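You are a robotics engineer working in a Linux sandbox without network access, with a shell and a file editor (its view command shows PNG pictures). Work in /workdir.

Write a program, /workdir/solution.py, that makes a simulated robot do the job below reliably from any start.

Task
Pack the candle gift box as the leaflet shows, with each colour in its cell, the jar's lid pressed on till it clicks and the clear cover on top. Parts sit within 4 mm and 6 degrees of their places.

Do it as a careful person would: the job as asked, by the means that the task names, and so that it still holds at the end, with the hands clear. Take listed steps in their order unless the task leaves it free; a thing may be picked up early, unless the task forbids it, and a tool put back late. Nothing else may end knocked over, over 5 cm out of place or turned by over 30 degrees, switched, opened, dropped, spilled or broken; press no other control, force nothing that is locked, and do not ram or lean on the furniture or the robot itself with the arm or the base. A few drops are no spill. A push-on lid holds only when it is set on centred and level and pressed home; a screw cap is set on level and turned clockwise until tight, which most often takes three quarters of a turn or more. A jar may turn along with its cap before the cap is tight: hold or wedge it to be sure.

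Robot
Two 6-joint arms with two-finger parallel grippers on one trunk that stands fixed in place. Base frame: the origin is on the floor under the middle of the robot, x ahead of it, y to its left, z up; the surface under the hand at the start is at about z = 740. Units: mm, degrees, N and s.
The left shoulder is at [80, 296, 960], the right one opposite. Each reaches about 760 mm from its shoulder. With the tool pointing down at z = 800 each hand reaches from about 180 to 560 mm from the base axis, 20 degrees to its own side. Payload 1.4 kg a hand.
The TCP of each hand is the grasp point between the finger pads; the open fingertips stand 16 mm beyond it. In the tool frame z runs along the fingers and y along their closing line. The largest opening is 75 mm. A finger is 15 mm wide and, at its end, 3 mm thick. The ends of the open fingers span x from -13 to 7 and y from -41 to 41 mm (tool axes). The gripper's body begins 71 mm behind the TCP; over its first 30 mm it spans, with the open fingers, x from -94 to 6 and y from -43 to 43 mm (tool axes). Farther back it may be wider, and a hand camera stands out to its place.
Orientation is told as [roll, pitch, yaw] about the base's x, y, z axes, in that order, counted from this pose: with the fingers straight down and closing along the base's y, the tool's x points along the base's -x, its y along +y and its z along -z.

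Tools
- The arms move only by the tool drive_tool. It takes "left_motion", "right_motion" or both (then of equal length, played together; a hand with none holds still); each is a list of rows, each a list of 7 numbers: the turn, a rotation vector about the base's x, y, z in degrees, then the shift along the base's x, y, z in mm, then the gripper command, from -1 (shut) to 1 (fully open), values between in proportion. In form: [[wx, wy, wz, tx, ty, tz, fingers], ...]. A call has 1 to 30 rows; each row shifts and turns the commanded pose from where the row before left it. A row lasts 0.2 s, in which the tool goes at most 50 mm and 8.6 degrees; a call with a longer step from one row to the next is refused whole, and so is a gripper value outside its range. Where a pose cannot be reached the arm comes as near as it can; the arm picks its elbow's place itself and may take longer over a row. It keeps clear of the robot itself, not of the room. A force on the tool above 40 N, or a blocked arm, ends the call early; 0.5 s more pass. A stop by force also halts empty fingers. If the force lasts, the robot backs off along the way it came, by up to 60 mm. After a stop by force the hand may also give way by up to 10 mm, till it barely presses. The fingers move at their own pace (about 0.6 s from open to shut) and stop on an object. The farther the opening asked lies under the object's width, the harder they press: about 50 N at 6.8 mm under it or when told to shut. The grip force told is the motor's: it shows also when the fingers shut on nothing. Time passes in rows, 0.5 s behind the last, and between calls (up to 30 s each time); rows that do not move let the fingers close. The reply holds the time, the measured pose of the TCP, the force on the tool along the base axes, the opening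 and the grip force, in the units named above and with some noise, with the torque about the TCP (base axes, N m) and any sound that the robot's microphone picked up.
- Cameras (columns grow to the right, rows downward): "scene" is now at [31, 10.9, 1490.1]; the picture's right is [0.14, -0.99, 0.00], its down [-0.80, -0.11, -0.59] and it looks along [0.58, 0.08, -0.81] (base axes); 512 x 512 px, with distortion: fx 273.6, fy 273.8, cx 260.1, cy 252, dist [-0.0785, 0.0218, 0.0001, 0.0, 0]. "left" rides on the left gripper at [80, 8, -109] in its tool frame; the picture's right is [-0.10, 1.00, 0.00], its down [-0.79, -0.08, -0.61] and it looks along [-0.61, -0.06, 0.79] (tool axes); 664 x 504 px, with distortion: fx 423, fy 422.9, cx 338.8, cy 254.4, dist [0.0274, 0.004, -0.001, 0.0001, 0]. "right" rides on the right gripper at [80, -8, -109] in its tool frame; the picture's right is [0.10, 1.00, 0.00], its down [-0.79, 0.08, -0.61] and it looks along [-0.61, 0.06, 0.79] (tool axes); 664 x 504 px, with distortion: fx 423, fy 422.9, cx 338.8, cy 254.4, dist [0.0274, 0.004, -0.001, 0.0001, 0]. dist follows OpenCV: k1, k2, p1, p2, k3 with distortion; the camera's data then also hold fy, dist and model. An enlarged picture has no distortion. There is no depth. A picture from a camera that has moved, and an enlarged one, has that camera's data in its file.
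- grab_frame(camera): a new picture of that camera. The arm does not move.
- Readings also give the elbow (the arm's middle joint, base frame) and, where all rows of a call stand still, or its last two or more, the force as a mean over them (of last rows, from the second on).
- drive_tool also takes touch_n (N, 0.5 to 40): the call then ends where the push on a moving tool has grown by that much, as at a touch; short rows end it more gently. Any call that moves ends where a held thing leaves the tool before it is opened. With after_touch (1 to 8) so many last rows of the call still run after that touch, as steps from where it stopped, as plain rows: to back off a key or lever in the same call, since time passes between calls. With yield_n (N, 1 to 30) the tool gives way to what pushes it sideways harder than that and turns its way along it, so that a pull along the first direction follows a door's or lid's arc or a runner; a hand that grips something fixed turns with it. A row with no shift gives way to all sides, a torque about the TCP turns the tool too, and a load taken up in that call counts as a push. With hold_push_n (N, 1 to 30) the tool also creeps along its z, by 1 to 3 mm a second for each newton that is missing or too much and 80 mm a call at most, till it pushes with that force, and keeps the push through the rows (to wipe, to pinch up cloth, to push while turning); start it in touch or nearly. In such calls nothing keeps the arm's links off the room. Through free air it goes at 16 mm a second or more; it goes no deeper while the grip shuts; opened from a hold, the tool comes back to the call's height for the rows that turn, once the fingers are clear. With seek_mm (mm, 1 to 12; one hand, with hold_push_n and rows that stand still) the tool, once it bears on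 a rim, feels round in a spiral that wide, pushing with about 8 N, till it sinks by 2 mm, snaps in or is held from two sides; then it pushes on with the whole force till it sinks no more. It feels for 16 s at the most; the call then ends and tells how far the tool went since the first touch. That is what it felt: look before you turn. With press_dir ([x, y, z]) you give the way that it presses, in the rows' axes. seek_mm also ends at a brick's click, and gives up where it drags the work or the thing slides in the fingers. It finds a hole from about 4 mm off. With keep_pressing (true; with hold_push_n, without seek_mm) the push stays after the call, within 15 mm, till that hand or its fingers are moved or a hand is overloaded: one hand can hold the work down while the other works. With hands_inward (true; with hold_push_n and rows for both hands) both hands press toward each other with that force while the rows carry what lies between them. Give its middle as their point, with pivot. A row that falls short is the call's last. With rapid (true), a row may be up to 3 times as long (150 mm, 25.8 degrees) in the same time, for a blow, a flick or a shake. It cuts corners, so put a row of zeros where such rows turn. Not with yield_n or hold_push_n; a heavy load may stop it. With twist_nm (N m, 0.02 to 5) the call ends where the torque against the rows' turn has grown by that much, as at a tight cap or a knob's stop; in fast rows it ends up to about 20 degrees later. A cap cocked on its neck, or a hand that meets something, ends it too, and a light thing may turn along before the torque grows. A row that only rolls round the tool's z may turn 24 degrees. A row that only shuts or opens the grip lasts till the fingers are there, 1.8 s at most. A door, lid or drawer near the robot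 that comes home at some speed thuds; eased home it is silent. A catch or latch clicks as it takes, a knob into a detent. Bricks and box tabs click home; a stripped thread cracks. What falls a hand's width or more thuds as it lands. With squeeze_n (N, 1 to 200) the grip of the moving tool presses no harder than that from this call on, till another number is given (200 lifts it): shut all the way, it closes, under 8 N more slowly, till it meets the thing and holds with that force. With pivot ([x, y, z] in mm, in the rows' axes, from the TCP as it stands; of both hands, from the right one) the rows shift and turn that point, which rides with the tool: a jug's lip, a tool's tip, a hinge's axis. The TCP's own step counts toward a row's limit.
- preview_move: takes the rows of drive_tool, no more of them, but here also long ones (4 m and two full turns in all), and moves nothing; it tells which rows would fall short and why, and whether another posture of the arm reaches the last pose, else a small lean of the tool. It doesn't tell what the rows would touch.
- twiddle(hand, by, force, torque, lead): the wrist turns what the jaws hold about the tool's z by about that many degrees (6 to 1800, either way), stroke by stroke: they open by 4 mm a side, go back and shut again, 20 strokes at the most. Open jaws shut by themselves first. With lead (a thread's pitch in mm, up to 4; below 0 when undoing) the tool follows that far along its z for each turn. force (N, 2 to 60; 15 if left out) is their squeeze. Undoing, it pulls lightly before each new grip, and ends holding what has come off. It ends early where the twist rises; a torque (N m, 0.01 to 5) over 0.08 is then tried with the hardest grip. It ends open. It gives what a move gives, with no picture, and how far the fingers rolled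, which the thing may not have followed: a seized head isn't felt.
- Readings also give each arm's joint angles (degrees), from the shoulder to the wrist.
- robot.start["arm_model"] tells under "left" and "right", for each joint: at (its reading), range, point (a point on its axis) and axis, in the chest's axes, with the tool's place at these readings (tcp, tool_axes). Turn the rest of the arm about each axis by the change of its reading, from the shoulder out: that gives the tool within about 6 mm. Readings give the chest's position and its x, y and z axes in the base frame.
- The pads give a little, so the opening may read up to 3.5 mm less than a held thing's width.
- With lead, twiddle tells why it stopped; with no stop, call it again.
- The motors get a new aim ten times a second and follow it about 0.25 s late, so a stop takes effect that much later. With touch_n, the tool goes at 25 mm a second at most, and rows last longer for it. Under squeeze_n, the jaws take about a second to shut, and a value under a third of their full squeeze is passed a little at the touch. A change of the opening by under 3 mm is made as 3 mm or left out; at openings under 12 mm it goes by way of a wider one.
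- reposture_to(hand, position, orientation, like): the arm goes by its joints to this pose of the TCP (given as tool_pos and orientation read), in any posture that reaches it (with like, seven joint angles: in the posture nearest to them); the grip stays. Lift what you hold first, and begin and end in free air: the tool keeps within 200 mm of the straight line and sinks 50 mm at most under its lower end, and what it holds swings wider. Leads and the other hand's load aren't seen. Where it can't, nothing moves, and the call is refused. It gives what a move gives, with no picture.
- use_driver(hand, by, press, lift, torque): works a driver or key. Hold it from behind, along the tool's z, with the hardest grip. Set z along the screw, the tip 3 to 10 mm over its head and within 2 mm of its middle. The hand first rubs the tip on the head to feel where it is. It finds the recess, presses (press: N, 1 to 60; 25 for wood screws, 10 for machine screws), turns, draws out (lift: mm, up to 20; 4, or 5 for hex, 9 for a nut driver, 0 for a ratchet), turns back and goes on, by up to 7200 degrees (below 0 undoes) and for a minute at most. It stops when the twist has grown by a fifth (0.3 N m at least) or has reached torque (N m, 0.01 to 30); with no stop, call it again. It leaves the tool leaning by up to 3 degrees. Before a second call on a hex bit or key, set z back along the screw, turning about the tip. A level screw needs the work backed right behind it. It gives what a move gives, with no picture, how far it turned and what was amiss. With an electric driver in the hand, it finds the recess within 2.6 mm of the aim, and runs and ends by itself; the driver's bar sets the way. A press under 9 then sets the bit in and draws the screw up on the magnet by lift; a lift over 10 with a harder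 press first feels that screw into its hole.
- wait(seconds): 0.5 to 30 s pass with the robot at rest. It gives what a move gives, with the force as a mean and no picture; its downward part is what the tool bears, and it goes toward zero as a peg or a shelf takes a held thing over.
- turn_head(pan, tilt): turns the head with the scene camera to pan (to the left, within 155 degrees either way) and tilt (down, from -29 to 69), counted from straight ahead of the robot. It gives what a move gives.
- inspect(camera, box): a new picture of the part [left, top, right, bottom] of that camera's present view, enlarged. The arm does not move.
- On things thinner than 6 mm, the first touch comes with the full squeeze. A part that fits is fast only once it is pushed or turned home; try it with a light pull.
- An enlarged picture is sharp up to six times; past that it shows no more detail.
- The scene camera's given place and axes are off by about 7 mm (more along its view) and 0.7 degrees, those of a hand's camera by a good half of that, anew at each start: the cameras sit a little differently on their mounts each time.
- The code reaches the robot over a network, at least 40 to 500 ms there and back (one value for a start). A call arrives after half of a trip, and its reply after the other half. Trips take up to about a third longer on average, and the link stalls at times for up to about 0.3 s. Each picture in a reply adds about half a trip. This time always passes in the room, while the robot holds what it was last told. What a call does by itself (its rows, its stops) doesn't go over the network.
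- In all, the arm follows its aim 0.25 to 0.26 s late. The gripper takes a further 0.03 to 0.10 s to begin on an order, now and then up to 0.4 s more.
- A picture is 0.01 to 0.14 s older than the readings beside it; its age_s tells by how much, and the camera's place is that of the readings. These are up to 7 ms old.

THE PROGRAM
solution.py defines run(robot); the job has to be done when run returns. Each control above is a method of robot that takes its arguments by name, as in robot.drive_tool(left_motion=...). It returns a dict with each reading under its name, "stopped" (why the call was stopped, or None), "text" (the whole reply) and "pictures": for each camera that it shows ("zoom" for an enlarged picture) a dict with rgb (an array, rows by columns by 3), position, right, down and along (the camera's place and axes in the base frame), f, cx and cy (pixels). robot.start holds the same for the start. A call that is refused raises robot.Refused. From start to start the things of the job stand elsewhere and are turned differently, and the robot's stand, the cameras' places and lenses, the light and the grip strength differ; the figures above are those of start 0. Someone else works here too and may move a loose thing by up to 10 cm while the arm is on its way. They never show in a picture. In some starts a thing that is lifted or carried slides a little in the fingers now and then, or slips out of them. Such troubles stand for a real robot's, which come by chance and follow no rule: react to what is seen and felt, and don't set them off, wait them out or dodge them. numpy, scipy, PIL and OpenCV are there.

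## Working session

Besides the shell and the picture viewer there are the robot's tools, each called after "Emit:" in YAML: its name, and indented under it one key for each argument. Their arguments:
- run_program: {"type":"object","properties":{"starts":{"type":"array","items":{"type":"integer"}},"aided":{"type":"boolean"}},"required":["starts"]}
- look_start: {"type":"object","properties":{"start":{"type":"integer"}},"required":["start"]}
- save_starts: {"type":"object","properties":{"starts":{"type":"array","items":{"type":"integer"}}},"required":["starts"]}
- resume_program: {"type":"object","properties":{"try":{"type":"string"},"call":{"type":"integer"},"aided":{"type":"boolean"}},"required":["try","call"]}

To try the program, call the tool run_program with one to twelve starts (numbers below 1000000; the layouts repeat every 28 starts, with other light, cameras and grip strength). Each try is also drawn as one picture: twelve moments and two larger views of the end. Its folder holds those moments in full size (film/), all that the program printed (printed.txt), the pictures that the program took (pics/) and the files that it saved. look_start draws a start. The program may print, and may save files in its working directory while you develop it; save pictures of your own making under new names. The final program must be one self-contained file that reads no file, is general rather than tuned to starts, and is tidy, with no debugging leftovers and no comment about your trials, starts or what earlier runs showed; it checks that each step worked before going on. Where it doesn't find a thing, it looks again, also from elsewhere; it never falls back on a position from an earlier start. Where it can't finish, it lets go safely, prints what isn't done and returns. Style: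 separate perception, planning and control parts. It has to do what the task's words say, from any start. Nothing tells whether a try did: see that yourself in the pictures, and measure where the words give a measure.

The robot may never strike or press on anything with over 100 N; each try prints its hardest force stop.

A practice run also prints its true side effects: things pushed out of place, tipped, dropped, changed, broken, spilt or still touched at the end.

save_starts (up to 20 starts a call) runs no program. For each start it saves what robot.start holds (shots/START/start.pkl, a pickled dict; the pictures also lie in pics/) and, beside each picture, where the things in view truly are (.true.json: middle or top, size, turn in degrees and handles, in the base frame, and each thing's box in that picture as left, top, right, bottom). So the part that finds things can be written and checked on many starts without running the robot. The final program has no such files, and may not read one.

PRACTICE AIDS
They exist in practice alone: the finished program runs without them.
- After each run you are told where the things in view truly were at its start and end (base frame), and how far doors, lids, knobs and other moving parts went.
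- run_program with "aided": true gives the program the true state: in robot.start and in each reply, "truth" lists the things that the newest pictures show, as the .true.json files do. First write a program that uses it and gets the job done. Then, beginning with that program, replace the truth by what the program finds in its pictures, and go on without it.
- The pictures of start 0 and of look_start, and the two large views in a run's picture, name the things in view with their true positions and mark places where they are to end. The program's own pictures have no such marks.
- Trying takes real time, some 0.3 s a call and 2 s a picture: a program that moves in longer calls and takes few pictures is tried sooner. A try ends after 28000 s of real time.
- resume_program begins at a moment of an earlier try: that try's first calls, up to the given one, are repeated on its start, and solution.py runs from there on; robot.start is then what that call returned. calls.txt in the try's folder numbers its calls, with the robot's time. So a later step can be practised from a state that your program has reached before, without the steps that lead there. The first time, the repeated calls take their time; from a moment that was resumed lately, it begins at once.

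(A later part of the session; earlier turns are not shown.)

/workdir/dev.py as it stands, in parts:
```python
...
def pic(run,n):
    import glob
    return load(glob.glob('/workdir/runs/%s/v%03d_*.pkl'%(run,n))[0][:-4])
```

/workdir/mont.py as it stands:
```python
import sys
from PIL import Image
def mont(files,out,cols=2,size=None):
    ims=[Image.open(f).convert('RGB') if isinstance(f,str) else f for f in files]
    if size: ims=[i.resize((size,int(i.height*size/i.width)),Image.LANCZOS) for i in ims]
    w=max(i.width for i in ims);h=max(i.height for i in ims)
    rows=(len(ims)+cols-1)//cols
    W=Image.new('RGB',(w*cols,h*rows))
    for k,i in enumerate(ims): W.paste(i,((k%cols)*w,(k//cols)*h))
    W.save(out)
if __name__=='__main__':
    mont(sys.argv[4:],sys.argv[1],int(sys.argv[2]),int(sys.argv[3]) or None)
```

View /tmp/m.png

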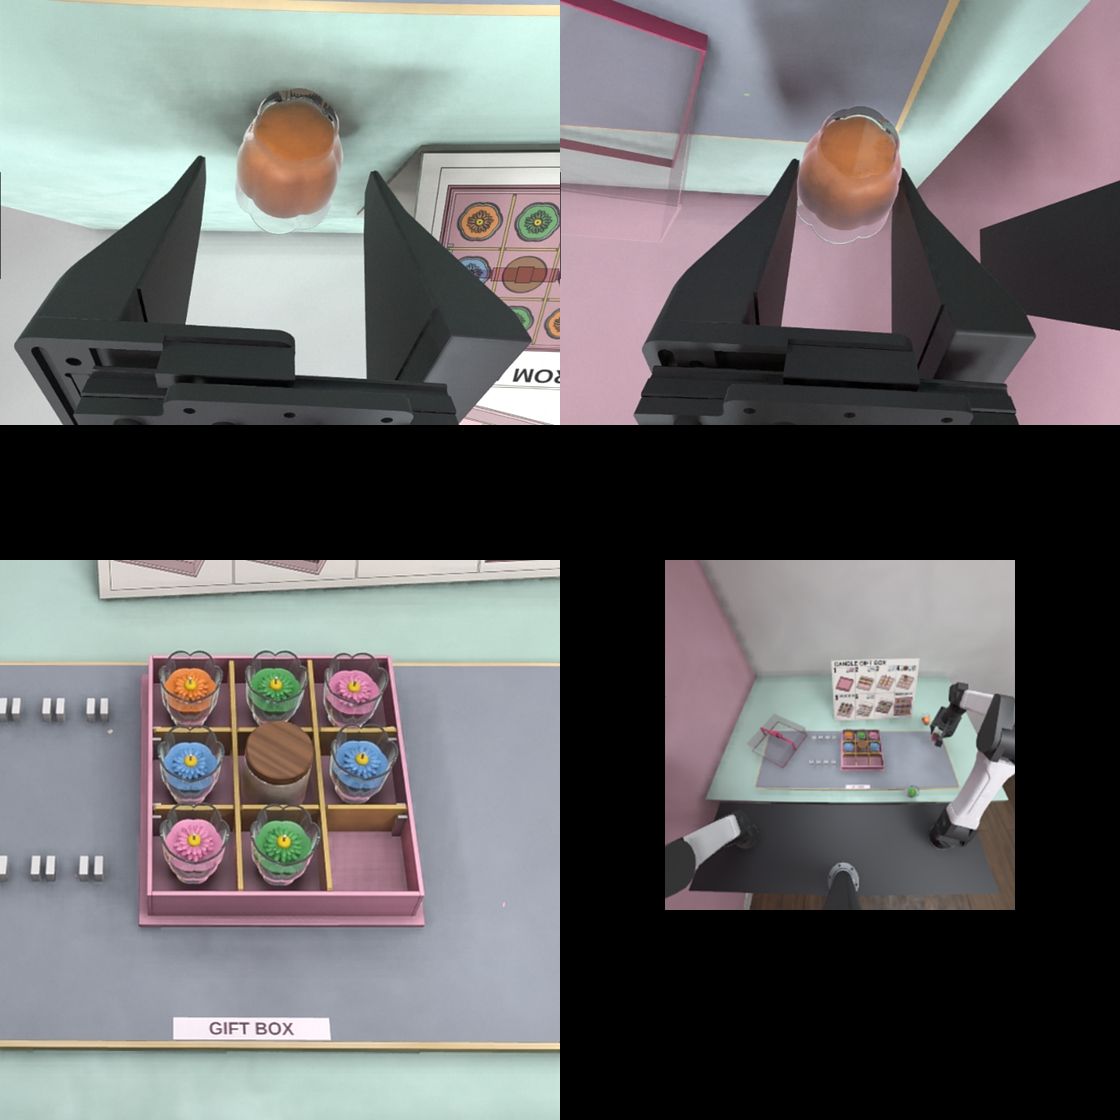

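```bash
cd /workdir; sed -n 459,468p runs/022_start12/log.txt | cut -c1-150; python3 - <<'E'
import sys; sys.path.insert(0,'/workdir')
from dev import *
v=pic('022_start12',103); a=v.meta['arms']['right']; print(a['q'],a['aim'],a['x'][:9],[(x['centre'],x['tilt']) for x in v.meta['truth'] if 'blue' in x['name']])
E
echo; sed -n '/^LEG.*cover/,$p' runs/022_start7/log.txt | grep -v -E " step|^      [a-z]+ .*share" | cut -c1-125 | head -60
```

```text
   sight v103 blue tulip score 32 share 0.33 surprise 0.5 [ 1.23 -1.24  0.63 -0.51  0.55 -0.72]
        step [-0.4   0.31  0.    0.   -1.7   0.  ] [-0.5   0.03 -0.04 -0.01 -1.78 -0.  ] [ 0.66 -0.59  0.26 -0.98  0.46 -2.35]
        step [ 0.    0.32  0.    0.   -0.19  0.  ] [ 0.    0.87 -0.38  0.01 -0.21  0.  ] [ 0.02 -0.5  -0.02 -0.85  0.85 -2.61]
        step [ 0.   -0.39  0.    0.29  0.    0.  ] [ 0.08 -0.07  0.03  0.29  0.04  0.04] [-0.09 -0.74 -0.08  0.15  0.16  2.82]
        step [-0.06 -0.34  0.    0.    0.    0.  ] [-0.02 -0.14 -1.59  0.43 -0.08 -0.05] [-0.11 -0.86 -0.08  0.86 -0.58  2.89]
        step [-0.03 -0.62  2.57 -1.24  0.    0.  ] [-0.03 -0.    2.7  -0.7   0.06  0.02] [-0.03 -0.22 -0.11 -4.17  0.11 -5.56]
        step [ 0.   -0.67  0.   -0.68  0.    0.  ] [ 0.03  0.02 -0.03 -0.51  0.01  0.03] [-0.15 -1.21 -0.08  3.97 -0.52  6.76]
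        step [-0.03 -0.67  0.   -0.16  0.    0.  ] [-0.   -0.08 -0.95  0.08 -0.04 -0.05] [-0.12 -0.95 -0.08  2.31 -0.6   5.87]
        step [-0.04 -0.19  0.    0.56  0.    0.  ] [-0.05  0.06  0.29  1.33  0.04  0.01] [-0.05 -0.48 -0.11 -1.29 -0.16  0.62]
      settle 8 [-0.31 -2.63 -0.18  4.85 -0.33  6.28]
[-6.88 73.88 41.89 20.8  85.21 -0.93] [-6.89 73.99 42.03 20.3  85.1  -0.89] [-0.23  0.84 -0.49  1.   -1.38 -3.94 -2.33 -2.48  3.09] [([704.0, -367.0, 759.0], 84), ([531.0, 21.0, 781.0], 0)]

LEG 924 cover left cost 24 [582.41 326.1  785.  ] -> [542.27 -27.38 753.  ] [ 0.75  0.03 -0.66]
   travel left lack -12.0 32
   sight v158 cover score 18 share 0.88 surprise 0.0 [-0.02  0.08 -0.16 -0.5   0.48 -0.4 ]
      settle 0 [ 0.15 -0.15  0.15 -0.43  0.37 -0.1 ]
   sight v159 cover score 55 share 0.41 surprise 0.7 [ 0.39  0.18 -0.09 -0.17  0.48  0.51]
      settle 2 [ 0.31  0.2  -0.06 -0.71  0.67 -0.04]
   gripped 19.4 [ 0.29  0.25 -0.08 -0.83  0.88 -0.06]
   rise [-0.02  0.39  0.06 -1.91  1.01 66.54]
   travel left lack -1.0 50
   box v161 score 310 share 0.69 [-0.02 -0.1  -0.02]
   learn v160 False blur 5.1 score 57 share 0.35 surprise 0.2 [ 0.03  0.11 -0.04 -0.34 -0.18 -0.53]
   load v160 v161 score 121 share 0.35 surprise 1.7 [-0.04 -0.57  0.42  1.42 -0.49 -0.19]
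      settle 1 [-0.01  0.32 -0.02  0.31 -0.33  0.72]
      settle 3 [ 0.26 -0.47  0.05  0.67 -0.14 -0.6 ]
   box v163 score 249 share 0.56 [-0.01  0.11 -0.02]
   learn v162 True blur 5.1 score 67 share 0.35 surprise 0.4 [ 0.06  0.06  0.07 -0.03  0.64 -0.28]
   load v162 v163 score 147 share 0.46 surprise 0.8 [-0.12  0.21 -0.07 -1.26  0.31  0.27]
      settle 0 [-0.01 -0.54 -0.19  0.2  -0.07 -1.01]
   lower 26
   push [-0. -0. -1.] 0.0 [ 0.11 -0.    0.33 -0.02 -0.09 -0.07] [ 3.  -1.  -0.6]
   lower 12
   push [-0. -0. -1.] 0.0 [-0.05 -0.33  0.22  0.42 -0.63  0.11] [-2.7  1.2 -1.3]
   lower -1
   push [-0. -0. -1.] 0.0 [ 0.35  0.01  0.3  -0.72  2.29 -2.65] [ 4.3 -0.7  2.5]
   rise [ 0.42  0.87 -0.1  -1.17 -0.06 29.53]
   travel left lack -6.8 40
   box v164 score 331 share 0.71 [0.01 0.09 0.06]
SURVEY 13 box [542.38 -27.36] 0.89
LEG 1020 cover right cost 19 [548.62 -28.23 782.5 ] -> [542.38 -27.36 753.  ] [ 0.    0.54 -0.84]
   travel right lack -12.0 37
   learn v167 True blur 5.1 score 171 share 0.61 surprise 0.4 [-0.06  0.07 -0.02 -0.35 -0.4   0.12]
   sight v167 cover score 23 share 0.57 surprise 1.8 [ 0.52  0.14  0.91 -0.94  3.73  2.61]
      settle 1 [ 0.06  0.07 -0.14 -0.81 -0.19  3.06]
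   learn v168 True blur 4.7 score 161 share 0.63 surprise 1.6 [-0.02  0.04 -0.13 -0.08 -0.89  0.74]
   sight v168 cover score 8 share 0.29 surprise 0.2 [-0.11 -0.01  0.   -0.03 -0.44 -0.49]
      settle 8 [ 0.02 -0.54  0.17  1.56  0.03 -0.94]
   gripped 19.4 [-0.09 -1.3   0.36  4.25  0.2  -1.08]
   rise [-0.4   0.6  -0.06 -1.62 -1.56 65.22]
   travel right lack -2.8 2
   box v170 score 264 share 0.56 [-0.08  0.23  0.38]
   learn v169 True blur 4.9 score 102 share 0.35 surprise 1.0 [-0.13  0.26  0.01 -0.6  -0.19 -1.07]
   load v169 v170 score 132 share 0.38 surprise 6.1 [ 1.29  1.71  1.   -1.81  0.02 -2.41]
      settle 2 [-0.08  0.36  0.29 -1.4  -0.79 -0.19]
      settle 3 [ 0.07  0.18 -0.13  1.6  -1.45  3.69]
   box v172 score 280 share 0.60 [-0.01  0.76 -0.08]
   learn v171 True blur 4.7 score 136 share 0.49 surprise 0.9 [ 0.08 -0.23 -0.03  0.53  0.08  1.  ]
   load v171 v172 score 139 share 0.44 surprise 3.0 [-0.54 -0.08 -0.05 -1.47  0.97 -0.55]
      settle 8 [0.74 0.14 0.18 0.43 4.16 0.04]
   box v174 score 222 share 0.48 [ 0.05 -0.69  0.1 ]
   learn v173 True blur 3.7 score 170 share 0.57 surprise 1.9 [-0.14  0.1  -0.09 -0.06 -0.87 -0.52]
   load v173 v174 score 159 share 0.50 surprise 1.2 [ 0.05 -0.11 -0.11  0.61 -0.22 -1.94]
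      settle 8 [-0.11  0.45  0.11  0.49  1.74  1.24]
   box v176 score 211 share 0.46 [ 0.01  1.21 -0.04]
   learn v175 True blur 4.4 score 162 share 0.57 surprise 1.6 [-0.   -0.12 -0.11  0.68 -0.62  0.07]
   load v175 v176 score 157 share 0.50 surprise 0.7 [-0.29 -0.02 -0.12  0.14  0.23  1.01]
      settle 3 [-0.3   0.68  0.1  -0.14  0.18 -0.85]
   lower 26
   push [-0. -0. -1.] 0.0 [-0.53  1.08  0.19 -4.53 -0.74 -9.42] [-5.  -2.3 -0.5]
   push [-0. -0. -1.] 9.4 [-0.9   1.02  0.39 -4.96 -2.8  -7.28] [-2.8 -2.1  3.1]
   push [-0. -0. -1.] 15.0 [-1.36  1.21  0.45 -6.51 -4.62 -6.18] [4.1 1.2 7.4]
```

```bash
cd /workdir; wc -l src/*.py; cat /tmp/sub.py
```

```text
   101 src/close.py
   228 src/ctl.py
    42 src/devlog.py
   225 src/job.py
   162 src/kin.py
   253 src/models.py
    28 src/p2.py
    24 src/p3.py
    27 src/p4.py
    79 src/p5.py
   106 src/p6.py
   114 src/p7.py
    16 src/p8.py
    21 src/p9.py
   314 src/plan.py
    37 src/probelib.py
   451 src/scene.py
   127 src/track.py
   273 src/vis.py
   342 src/work.py
  2970 total
def sub(p,a,b,n=1):
    p='/workdir/src/'+p+'.py'
    s=open(p).read(); assert s.count(a)>=1,(p,a); open(p,'w').write(s.replace(a,b) if n==0 else s.replace(a,b,n))
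def between(p,a,b,new):
    p='/workdir/src/'+p+'.py'
    s=open(p).read(); i=s.index(a); j=s.index(b,i) if b else len(s); open(p,'w').write(s[:i]+new+s[j:])
```

```bash
cd /workdir; cat src/job.py
```

```text
from work import *

# ---------------------------------------------------------------- planning: the leaflet's steps

Place = namedtuple("Place", "kind colour pose")
BOX_PULL, HARD_REACH = 44.0, 70.0


def leaflet_steps(scene):
    """The places of all parts, step by step; in each step the far ones come first."""
    box, across = scene.box, axis_rot(2, 90)
    centre = box @ pose(None, UP * BOX_FLOOR)
    steps = [[Place(kind, None, box @ at) for at in card_places(kind)] for kind in CARDS]
    if scene.stock["closed jar", None]:
        steps += [[Place("closed jar", None, centre)]]
    else:
        jar = scene.first("jar").pose if scene.first("jar") else centre
        steps += [[Place("jar", None, centre)], [Place("lid", None, pose(box[:3, :3], [*jar[:2, 3], centre[2, 3] + LID_SEAT]))]]
    tulips = [Place("tulip", scene.scheme[cell], box @ pose(across, [*(PITCH * cell), BOX_FLOOR])) for cell in CELLS]
    return steps + [tulips, [Place("cover", None, box @ pose(across, UP * FLANGE_TOP))]]


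def distance_to(part, place):
    """How far a part is from a place of its kind, along the table."""
    same = (part.kind, part.colour) == (place.kind, place.colour)
    return norm(part.middle[:2] - place.pose[:2, 3]) if same else math.inf


def seated(part, place):
    """Whether the part sits well in the place; a lid that has not clicked onto the jar never does."""
    if distance_to(part, place) > (6 if part.kind == "cover" else 3.2) or part.kind == "lid":
        return False
    turned = 0 if part.kind in ROUND else abs(wrap(yaw_of(part.pose) - yaw_of(place.pose), 180))
    return abs(part.pose[2, 3] - place.pose[2, 3]) < 2.6 and tilt_of(part.pose) < 4 and turned < 3


def unfinished_steps(scene):
    """The steps that are not done, each with those of its places that are not yet filled."""
    steps = leaflet_steps(scene)[-1 if scene.covered else 0:]
    steps = [(step, [place for place in step if not any(seated(part, place) for part in scene.parts)]) for step in steps]
    return [(step, unfilled) for step, unfilled in steps if unfilled]


def next_leg(scene, trackers):
    """The best leg towards an open place, with that place; parts that sit badly in their places come first."""
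    step, unfilled = unfinished_steps(scene)[0]
    loose = [part for part in scene.parts if not any(seated(part, place) for place in step)]
    for place in sorted(unfilled, key=lambda place: all(distance_to(part, place) > 20 for part in loose)):
        there = [part for part in loose if distance_to(part, place) <= 20]
        in_the_way = [part for part in loose if part.kind == place.kind and norm(part.middle[:2] - place.pose[:2, 3]) < 44]
        if in_the_way and not there and place.kind in ROUND:
            there = [part for part in in_the_way if distance_to(part, place) < math.inf]
            if not there:
                continue
        parts = there or [part for part in loose if distance_to(part, place) < math.inf]
        for group in ([p for p in parts if tilt_of(p.pose) < 45], [p for p in parts if tilt_of(p.pose) >= 45]):
            legs = [leg for leg in (Planner(scene, trackers, part).towards(place.pose) for part in group) if leg]
            if legs:
                return min(legs, key=lambda leg: leg.cost), place
    return None, None


def box_pull(scene, trackers):
    """If the far divider's place is out of reach: a leg that draws the box nearer by its wall, or first clears its way."""
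    far = Part("short", scene.box @ card_places("short")[0])
    if any(p.kind in CARDS and scene.in_box(p.middle) for p in scene.parts):
        return None
    if min(Planner(scene, trackers, far).costs(hand, far.pose).min() for hand in trackers) < HARD_REACH:
        return None
    by = -scene.box[:3, 0] * BOX_PULL
    way = Block(scene.box, (-FLANGE[0] - BOX_PULL, -FLANGE[1], 0), (0, FLANGE[1], 100))
    for part in scene.parts:
        if part.kind not in CARDS and way.distance(apply(part.pose, skin_of(part))).min() < 8:
            planner = Planner(scene, trackers, part)
            spots = [spot for spot in planner.spots() if way.distance(apply(spot, skin_of(part))).min() > 25]
            return planner.by_way_of(spots, lambda spot, rough: 0.0)
    wall = Part("short", scene.box @ pose(axis_rot(2, 90), (-BOX_IN[0] - CARD_HALF, 0, BOX_FLOOR)))
    return Planner(scene, trackers, wall).leg(wall.pose, shifted(wall.pose, by), turn=False)


# ---------------------------------------------------------------- the job

HEAD_POSES = [(0, 55), (0, 49), (10, 58), (-10, 58)]
# How many moves in a row may pass without a further place being filled.
PATIENCE = 9


class Job:
    def __init__(self, robot):
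        self.robot, self.scene = robot, Scene(robot)
        self.arms = {hand: Worker(robot, hand, self.scene) for hand in HANDS}
        self.trackers = {hand: arm.tracker for hand, arm in self.arms.items()}
        self.setbacks = (Trouble, NotFound, robot.Refused)
        DEV.arms, DEV.scene = self.arms, self.scene  # DEV

    def look_round(self, wider=False):
        for arm in self.arms.values():
            arm.park()
        DEV.tag = "survey"  # DEV
        self.scene.survey(wider)
        DEV.report()  # DEV

    def look_closer(self):
        """Searches for missing parts from above, with the hands' cameras."""
        DEV.tag = "closer"  # DEV
        self.scene.views = [view for arm in self.arms.values() for view in arm.overlook()]
        self.scene.search()
        DEV.report()  # DEV

    def find_furniture(self):
        for pan, tilt in HEAD_POSES:
            self.robot.turn_head(pan=pan, tilt=tilt)
            try:
                self.scene.anchor()
                self.scene.find_leaflet()
                return self.scene.read_leaflet()
            except NotFound:
                if (pan, tilt) == HEAD_POSES[-1]:
                    raise

    def prepare(self):
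        for arm in self.arms.values():
            arm.reset_aim()
            arm.park()
        self.find_furniture()
        self.look_round()

    def carry(self, leg, goal):
        arm, part = self.arms[leg.hand], leg.part
        for _ in range(3):
            log("LEG %.0f" % arm.reply["clock"], part.name, leg.hand, "cost %.0f" % leg.cost, part.middle, "->", leg.drop[:3, 3], leg.pick[:3, 2])
            DEV.tag = part.kind + "_pick"  # DEV
            grasp = inv(part.pose) @ leg.pick
            if arm.approach(leg):
                break
            leg = Planner(self.scene, {leg.hand: arm.tracker}, part).towards(goal)
            if leg is None:
                raise Trouble("there is no grasp on the %s" % part.name)
        else:
            raise Trouble("the %s cannot be measured" % part.name)
        arm.pick(part, grasp, leg.drop)
        DEV.tag = part.kind + "_place"  # DEV
        arm.place()

    def put_down(self, arm, at_goal=True):
        """Sets down what a hand still holds: at its goal if that may yet work, else on a free spot."""
        load, planner = arm.load, Planner(self.scene, self.trackers, arm.load.part)
        load.attempts += 1
        DEV.tag = load.part.kind + "_again"  # DEV
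        choices = [[arm.goal]] * (at_goal and load.attempts < 3) + [planner.spots(), [load.origin]]
        for places in choices:
            place = planner.put_down(arm.hand, load.held, places)
            if place is not None:
                arm.aim_at(place)
                return arm.place()
        raise Trouble("there is no place for the %s" % load.part.name)

    def advance(self):
        """Makes the next move."""
        for arm in self.arms.values():
            if not arm.calibrated:
                DEV.tag = "cal"  # DEV
                arm.calibrate()
            if arm.load:
                return self.put_down(arm)
        leg = box_pull(self.scene, self.trackers)
        if leg:
            DEV.tag = "pull"  # DEV
            return self.carry(leg, leg.drop) if leg.part in self.scene.parts else self.arms[leg.hand].drag_box(leg)
        for look_again in (lambda: None, lambda: self.look_round(True), self.look_closer):
            look_again()
            leg, place = next_leg(self.scene, self.trackers)
            if leg:
                return self.carry(leg, place.pose)
        raise Trouble("the part for the next place cannot be found or reached")

    def attempt(self, action, *arguments):
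        """Does the action, and gives the setback that it met, if any."""
        try:
            action(*arguments)
        except self.setbacks as setback:
            log("TROUBLE", setback)
            return setback
        return None

    def places_left(self):
        return [place for _, unfilled in unfinished_steps(self.scene) for place in unfilled]

    def work(self):
        self.prepare()
        fewest, in_vain, setback = math.inf, 0, None
        while self.places_left() or any(arm.load for arm in self.arms.values()):
            left = len(self.places_left())
            fewest, in_vain = min(fewest, left), 0 if left < fewest else in_vain + 1
            if in_vain > PATIENCE:
                raise setback or Trouble("the parts do not stay in their places")
            setback = self.attempt(self.advance)
            for arm in self.arms.values() if setback else ():
                self.attempt(arm.back_off)
            if self.attempt(self.look_round):
                self.look_round()

    def clear_hands(self):
        """Sets down whatever is still held and takes both hands away."""
        for arm in self.arms.values():
            self.attempt(arm.back_off)
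            if arm.load:
                self.attempt(self.put_down, arm, False)
            if arm.load:
                self.attempt(arm.give_up_load)
            self.attempt(arm.park)


def run(robot):
    job = Job(robot)
    setback = job.attempt(job.work)
    job.clear_hands()
    if setback is None:
        print("The gift box is packed.")
    elif job.scene.scheme is None:
        print("Nothing is packed: %s." % setback)
    else:
        print("Stopped: %s." % setback)
        print("Not in place:", ", ".join(Part(kind, at, colour).name for kind, colour, at in job.places_left()))
    DEV.finish()  # DEV
```

```bash
cd /workdir; cat src/work.py
```

```text
from ctl import *

# ---------------------------------------------------------------- control: picking and placing

# The height at which a part is lined up over its place, and how closely (degrees and mm, about and along x, y, z).
LINE_UP = {"short": (46, (0.8, 0.8, 0.35, 0.6, 0.6, 2)), "long": (52, (0.8, 0.8, 0.35, 0.6, 0.6, 2)),
           "jar": (6, (1.5, 1.5, 9, 0.7, 0.7, 2.5)), "closed jar": (6, (1.5, 1.5, 9, 0.7, 0.7, 2.5)),
           "lid": (14, (1.0, 1.0, 9, 0.5, 0.5, 2)),
           "tulip": (6, (1.8, 1.8, 3, 0.7, 0.7, 2.5)), "cover": (42, (1.2, 1.2, 0.5, 0.7, 0.7, 3))}
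# The same for a divider just over the guides or slots that take it.
MOUTH = {"short": (29, (1.2, 1.2, 0.4, 0.7, 1.8, 3)), "long": (20, (1.2, 1.2, 0.4, 1.8, 0.5, 3))}
# The tilt and the height at which one end of a divider dips into the box.
DIP = {"short": (4, 35), "long": (8, 42)}
ROUGHLY = (2.5, 2.5, 2.5, 1.8, 1.8, 4)
LIGHT_PUSH, LID_FORCES = 3.0, (9, 13, 17, 22, 27)


class Worker(Arm):
    """An arm that fetches parts and sets them down, checking each stage."""

    def __init__(self, robot, hand, scene):
        super().__init__(robot, hand)
        self.scene, self.calibrated = scene, False

    def travel(self, q, obstacles=None):
        skin = apply(self.load.held, skin_of(self.load.part)) if self.load else ()
        path, lack = route(self.tracker, self.q, q, hand_hull(self.opening, skin), obstacles or obstacles_in(self.scene))
        log("   travel", self.hand, "lack %.1f" % lack, len(path))
        if lack > 24 and obstacles is None:
            raise Trouble("the %s hand has no free way" % self.hand)
        self.follow(path)

    def travel_to(self, tool):
        q, room = self.tracker.solve(tool)
        if room < -6:
            raise Trouble("the %s hand cannot reach its aim" % self.hand)
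        self.travel(np.clip(q, JOINT_LOW + 1, JOINT_HIGH - 1))

    def park(self):
        if np.abs(self.q - PARK).max() > 6:
            unknown = [Block(np.eye(4), (0, -900, 700), (1200, 900, 850))]
            self.travel(PARK, obstacles_in(self.scene) if self.scene.leaflet is not None else unknown)

    def rise(self, height):
        """Straight up, as far as the arm reaches."""
        tool = self.tool
        self.follow([raised(self.tracker, self.q, z) for z in np.linspace(0, height, 7)[1:]], 14.0, False)
        log("   rise", gap(self.tool, tool))

    def calibrate(self):
        """Learns where the hand and its camera truly are, from several looks at the box."""
        side, mounted, learnt = SIDE[self.hand], False, 0
        self.grip(FULL_OPENING, 200)
        for yaw, lean, offset in ((-40, 20, (-110, 80, 150)), (-75, 30, (-60, 110, 130)), (0, 25, (-110, 50, 130)),
                                  (-30, 30, (-140, 110, 160)), (-50, 10, (-80, 80, 170)), (-15, 15, (-120, 30, 160))):
            tool = pose(tool_rot(yaw * side, lean), self.scene.box[:3, 3] + np.multiply(offset, (1, side, 1)))
            while self.tracker.solve(tool)[1] < 8 and norm((arm_root(self.hand) - tool[:3, 3])[:2]) > 350:
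                tool = shifted(tool, 15 * unit((arm_root(self.hand) - tool[:3, 3]) * (1, 1, 0)))
            self.travel_to(tool)
            view = take_picture(self.robot, self.hand)
            mounted = mounted or self.tracker.learn_mount(view, self.opening)
            self.tracker.block_hand(view, self.opening)
            learnt += self.tracker.learn_pose(view, self.q, landmarks(self.scene))
            log("   mounted", mounted, self.tracker.x[:15])
            if mounted and learnt >= 3:
                self.calibrated = True
                return self.park()
        raise Trouble("the %s hand cannot make out where it is" % self.hand)

    def overlook(self):
        """Pictures of this hand's side of the table from above."""
        views = []
        self.grip(FULL_OPENING, 200)
        for x, y, yaw in ((310, 110, -25), (340, 290, 0), (310, 440, 25)):
            self.travel_to(pose(tool_rot(yaw * SIDE[self.hand], 2), (x, y * SIDE[self.hand], BOARD_Z + 195)))
            views.append(self.look())
        self.park()
        return views

    def sight(self, part, doubt=1.0):
        view = self.look()
        if self.scene.in_box(part.middle, 170 if part.kind in CARDS else 10):
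            self.tracker.learn_pose(view, self.q, landmarks(self.scene))
        return sight_part(self.scene, part, view, doubt)

    def approach(self, leg):
        """Hovers over the part and measures it; tells whether it lies much as the plan took it."""
        part, grip = leg.part, GRIPS[leg.part.kind]
        others = obstacles_in(self.scene, part)
        self.grip(max(np.linspace(grip.approach, grip.release, 5),
                      key=lambda wide: min(clearance(leg.pick, finger_hull(wide), others)[0], (wide - grip.width) / 2)), 200)
        self.travel_to(shifted(leg.pick, UP * grip.hover))
        before = part.pose
        if not self.sight(part):
            raise Trouble("the %s is not where it was" % part.name)
        return norm((part.pose - before)[:3, 3]) < 9 and norm((part.pose - before)[:3, 2]) < (0.15 if tilt_of(before) > 4 else 0.06)

    def pick(self, part, grasp, goal):
        grip = GRIPS[part.kind]
        closely = (0.8, 0.8, 0.6, 1, 0.8, 1.5) if part.kind in CARDS else (2, 2, 2.5, 1.2, 1.2, 1.3)
        above = shifted(part.pose @ grasp, UP * (grip.depth + 8 if tilt_of(part.pose) < 10 else grip.hover - 6))
        self.go(above)
        self.settle(above, ROUGHLY)
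        self.go(part.pose @ grasp, 8.0)
        self.sight(part, 0.5)
        self.settle(part.pose @ grasp, closely)
        self.grip(0, grip.squeeze, 7)
        log("   gripped", self.opening, gap(part.pose @ grasp, self.tool))
        self.load = Load(part, inv(self.tool) @ part.pose)
        self.aim_at(goal)
        self.lag.take_on(grip.mass)
        self.scene.lift(part)
        if not self.holds():
            self.let_go(part.pose)
            raise Trouble("the %s was not caught" % part.name)
        self.rise(grip.hover + 4)
        self.check_hold()

    def holds(self):
        width = GRIPS[self.load.part.kind].width
        return abs(self.opening - width) < min(7.0, 0.6 * width)

    def check_hold(self):
        if self.load and not self.holds():
            raise Trouble("the %s slipped out" % self.unload().name)

    def unload(self):
        part, self.load, self.scene.lifted = self.load.part, None, None
        self.lag.take_on(-GRIPS[part.kind].mass)
        return part

    def let_go(self, place):
        grip = GRIPS[self.load.part.kind]
        self.grip(grip.release, 200, 3)
        self.scene.set_down(self.unload(), place)
        self.rise(grip.depth + (22 if tilt_of(place) < 10 else 36))

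    def look_from_head(self):
        """A picture of the box past the arm and its load, in which the box is measured again."""
        view = self.scene.look(apply(self.scene.box, UP * 30), 56 if self.load.part.kind == "cover" else 48)
        self.tracker.block_arm(view, self.q, self.opening)
        if not self.scene.follow_box(self.load.blocking(view, self.tool), False):
            raise Trouble("the box is not where it was")
        return view

    def measure_load(self, in_box):
        """Measures how the part sits in the fingers and, over the box, where the box and the hand are."""
        self.check_hold()
        load, close, far = self.load, self.look(), None
        around = load.blocking(close, self.tool)
        if in_box and load.part.kind not in ROUND:
            far = self.look_from_head()
        if in_box and not self.tracker.learn_pose(around, self.q, landmarks(self.scene, load.part)) and far is None:
            self.look_from_head()
            self.tracker.learn_pose(around, self.q, landmarks(self.scene, load.part))
        if not load.measure(self.scene, self.tracker, self.q, close, far) and in_box:
            raise Trouble("the %s cannot be made out in the hand" % load.part.name)
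        if in_box and load.part.kind == "lid":
            jar = self.scene.first("jar")
            if jar is None or not sight_part(self.scene, jar, around, 0.5):
                raise Trouble("the jar is not where it was")
            self.aim_at(shifted(self.goal, (jar.middle - self.goal[:3, 3]) * (1, 1, 0)))

    def aim_at(self, place):
        """Notes where the load is to go; a place in the box moves with the box."""
        boxed = self.scene.in_box(place[:3, 3])
        self.load.goal = boxed, inv(self.scene.box) @ place if boxed else place

    @property
    def goal(self):
        boxed, place = self.load.goal
        return self.scene.box @ place if boxed else place

    def tool_for(self, height, offset=np.eye(4)):
        return shifted(self.goal @ offset, UP * height) @ inv(self.load.seat)

    def line_up(self, height, tolerance, offset=np.eye(4), free=True):
        """Brings the part to that height over its place; tells how far it had been off, in mm."""
        target, at = self.tool_for(height, offset), self.load.seat[:3, 3]
        off = self.miss(target, at)
        self.settle(target, tolerance, at, 8 if free else 3, free)
        return norm(off[3:5]) + norm(off[:3])

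    def push(self, target, way, enough, most):
        """Takes the tool to the target, aiming up to `most` beyond it along `way` if it lags; tells how far it stays short."""
        beyond = 0.0
        for _ in range(3):
            self.go(shifted(target, way * beyond), 5.0, False)
            short = self.miss(target, self.load.seat[:3, 3])[3:] @ way
            log("   push", way, "%.1f" % beyond, self.miss(target, self.load.seat[:3, 3]), self.force)
            further = min(beyond + short, most)
            if not enough < short < 15 or further < beyond + 1:
                break
            beyond = further
        return short

    def lower(self, height, offset=np.eye(4)):
        """Takes the part down to that height over its place, with a light push at most; tells whether it got there."""
        log("   lower", height)
        return self.push(self.tool_for(height, offset), -UP, 3, LIGHT_PUSH * self.lag.give(self.q)) < 5.5

    def height(self):
        """By how much the part's highest corner is still over its place."""
        corners = self.load.part.corners()
        return (apply(inv(self.goal) @ self.tool @ self.load.seat, corners) - corners)[:, 2].max()

    def bring_over(self, offset=np.eye(4)):
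        height, tolerance = LINE_UP[self.load.part.kind]
        self.go(self.tool_for(height, offset), 8.0)
        if self.miss(self.tool_for(height, offset), self.load.seat[:3, 3])[5] < -15:
            raise Trouble("something is in the way of the %s" % self.load.part.name)
        self.line_up(height, ROUGHLY, offset)
        for _ in range(3):
            self.measure_load(True)
            if self.line_up(height, tolerance, offset) < 4.5:
                break

    def place(self):
        """Carries the load to its goal and sets it down there."""
        kind, boxed = self.load.part.kind, self.load.goal[0]
        self.travel_to(self.tool_for(GRIPS[kind].hover))
        self.measure_load(boxed)
        if kind in CARDS and (self.load.doubtful or self.load.attempts):
            self.show_broadside()
            self.travel_to(self.tool_for(GRIPS[kind].hover))
        if not Planner(self.scene, {self.hand: self.tracker}, self.load.part).allows(self.load.held, self.goal):
            raise Trouble("the %s has shifted in the fingers" % self.load.part.name)
        if not (self.stand_on_board if not boxed else self.slot_in if kind in CARDS else self.set_in)():
            raise Trouble("the %s does not go into its place" % self.load.part.name)
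        self.check_hold()
        self.let_go(self.goal)

    def show_broadside(self):
        """Turns a divider's face to the head camera, which shows best how it has slid in the fingers."""
        stages = [self.scene.box @ pose(axis_rot(2, yaw), (x, 0, 70)) for yaw in (90, 70, 110) for x in (-30, -60)]
        stage = Planner(self.scene, {self.hand: self.tracker}, self.load.part).put_down(self.hand, self.load.held, stages)
        if stage is not None:
            self.travel_to(stage @ inv(self.load.seat))
            self.measure_load(True)

    def stand_on_board(self):
        """Stands a round part or the cover on the board, or a divider in its rack; tells whether it got there."""
        height, tolerance = (19, (1, 1, 0.5, 2, 0.7, 3)) if self.load.part.kind in CARDS else (9, (1.5, 1.5, 4, 3, 3, 3))
        self.go(self.tool_for(height), 8.0)
        if self.load.part.kind in CARDS:
            self.measure_load(True)
        self.line_up(height, tolerance)
        return self.lower(-1) or self.height() < 8

    def set_in(self):
        """Lowers a candle into its cell, the lid onto the jar or the cover onto the box; tells whether it got there."""
        kind = self.load.part.kind
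        self.line_up(GRIPS[kind].hover, ROUGHLY)
        self.bring_over()
        if kind == "lid":
            return self.press_on()
        return all(self.lower(height) for height in (26, 12, -1)) if kind == "cover" else self.touch_down()

    def touch_down(self):
        """Lowers a candle to the box's floor and slides it to the middle of its cell."""
        landed = self.lower(0)
        if landed:
            self.line_up(0.5, (2, 2, 9, 1.0, 1.0, 3), free=False)
        return landed

    def press_on(self):
        """Presses the lid till it clicks, and centres the jar by its lid if the press has shifted it."""
        self.lower(7.5)
        self.line_up(7.5, (1.3, 1.3, 9, 0.6, 0.6, 3), free=False)
        self.sounds = ""
        self.lower(1)
        self.press(LID_FORCES)
        if not self.clicked:
            return False
        centre = pose(self.goal[:3, :3], apply(self.scene.box, UP * BOX_FLOOR))
        self.load = Load(self.scene.close_jar(), self.load.held @ pose(None, -UP * LID_SEAT))
        self.lag.take_on(GRIPS["jar"].mass)
        self.aim_at(centre)
        self.measure_load(True)
        log("   closed", self.miss(self.tool_for(0), self.load.seat[:3, 3]))
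        if norm(self.miss(self.tool_for(0), self.load.seat[:3, 3])[3:5]) > 3:
            self.bring_over()
        return self.touch_down()

    def slot_in(self):
        """Dips one end of a divider into the box, slides it up to its wall, and lets the other end follow."""
        def stage(end, tilt, shift):
            return pose(axis_rot(1, end * tilt), (end * shift, 0, 0))

        tilt, dip = DIP[self.load.part.kind]
        end = max((1, -1), key=lambda end: min(self.tracker.solve(self.tool_for(z, stage(end, tilt, -3)))[1] for z in (dip, dip + 11)))
        self.bring_over(stage(end, tilt, -3))
        self.lower(dip, stage(end, tilt, -3))
        self.line_up(dip, (1.5, 1.5, 0.8, 1.6, 1.6, 3), stage(end, tilt, -3), False)
        self.push(self.tool_for(dip - 1, stage(end, tilt, 2)), end * self.goal[:3, 0], 1.5, 4)
        mouth, tolerance = MOUTH[self.load.part.kind]
        if not self.lower(mouth - 1, stage(end, 0, 1.5)) and self.height() > mouth + 6:
            return False
        for _ in range(3):
            self.measure_load(True)
            log("   ends", end, self.height())
            if self.height() > CARD_HEIGHT + 0.5:
                return False
            self.line_up(min(mouth, self.height()), tolerance, free=False)
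            if self.lower(mouth - 12):
                self.lower(-1.5)
                return self.height() < 5.5
        return False

    def drag_box(self, leg):
        """Takes the box by a wall and slides it along the board."""
        grip, shift = GRIPS[leg.part.kind], (leg.drop - leg.part.pose)[:3, 3]
        self.grip(grip.approach, 200)
        self.travel_to(shifted(leg.pick, UP * grip.hover))
        if not self.tracker.learn_pose(self.look(), self.q, landmarks(self.scene)):
            raise Trouble("the box is not where it was")
        for height in (grip.depth + 8, 0):
            self.go(shifted(leg.pick, UP * height), 8.0)
            self.settle(shifted(leg.pick, UP * height), ROUGHLY)
        self.grip(0, grip.squeeze, 7)
        self.go(shifted(self.tool, shift - UP), 6.0, False)
        self.grip(grip.approach, 200, 3)
        self.scene.move_box(shifted(self.scene.box, shift))
        self.rise(grip.hover)

    def back_off(self):
        """Lifts the hand clear after a trouble."""
        if not self.load and self.opening < 10:
            self.grip(GRIPS["long"].release, 200)
        if self.tool[2, 3] < BOARD_Z + 100:
            self.rise(BOARD_Z + 115 - self.tool[2, 3])
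        self.check_hold()

    def give_up_load(self):
        """Brings the load straight down to what lies under it, and opens the fingers."""
        hull = hand_hull(self.opening, apply(self.load.held, skin_of(self.load.part)))
        drops = np.arange(0, 300, 3.0)
        room = clearance([shifted(self.tool, -UP * drop) for drop in drops], hull, obstacles_in(self.scene))
        try:
            self.go(shifted(self.tool, -UP * drops[np.argmax(room < 1)]), 6.0, False)
        finally:
            self.let_go(self.tool @ self.load.held)
```

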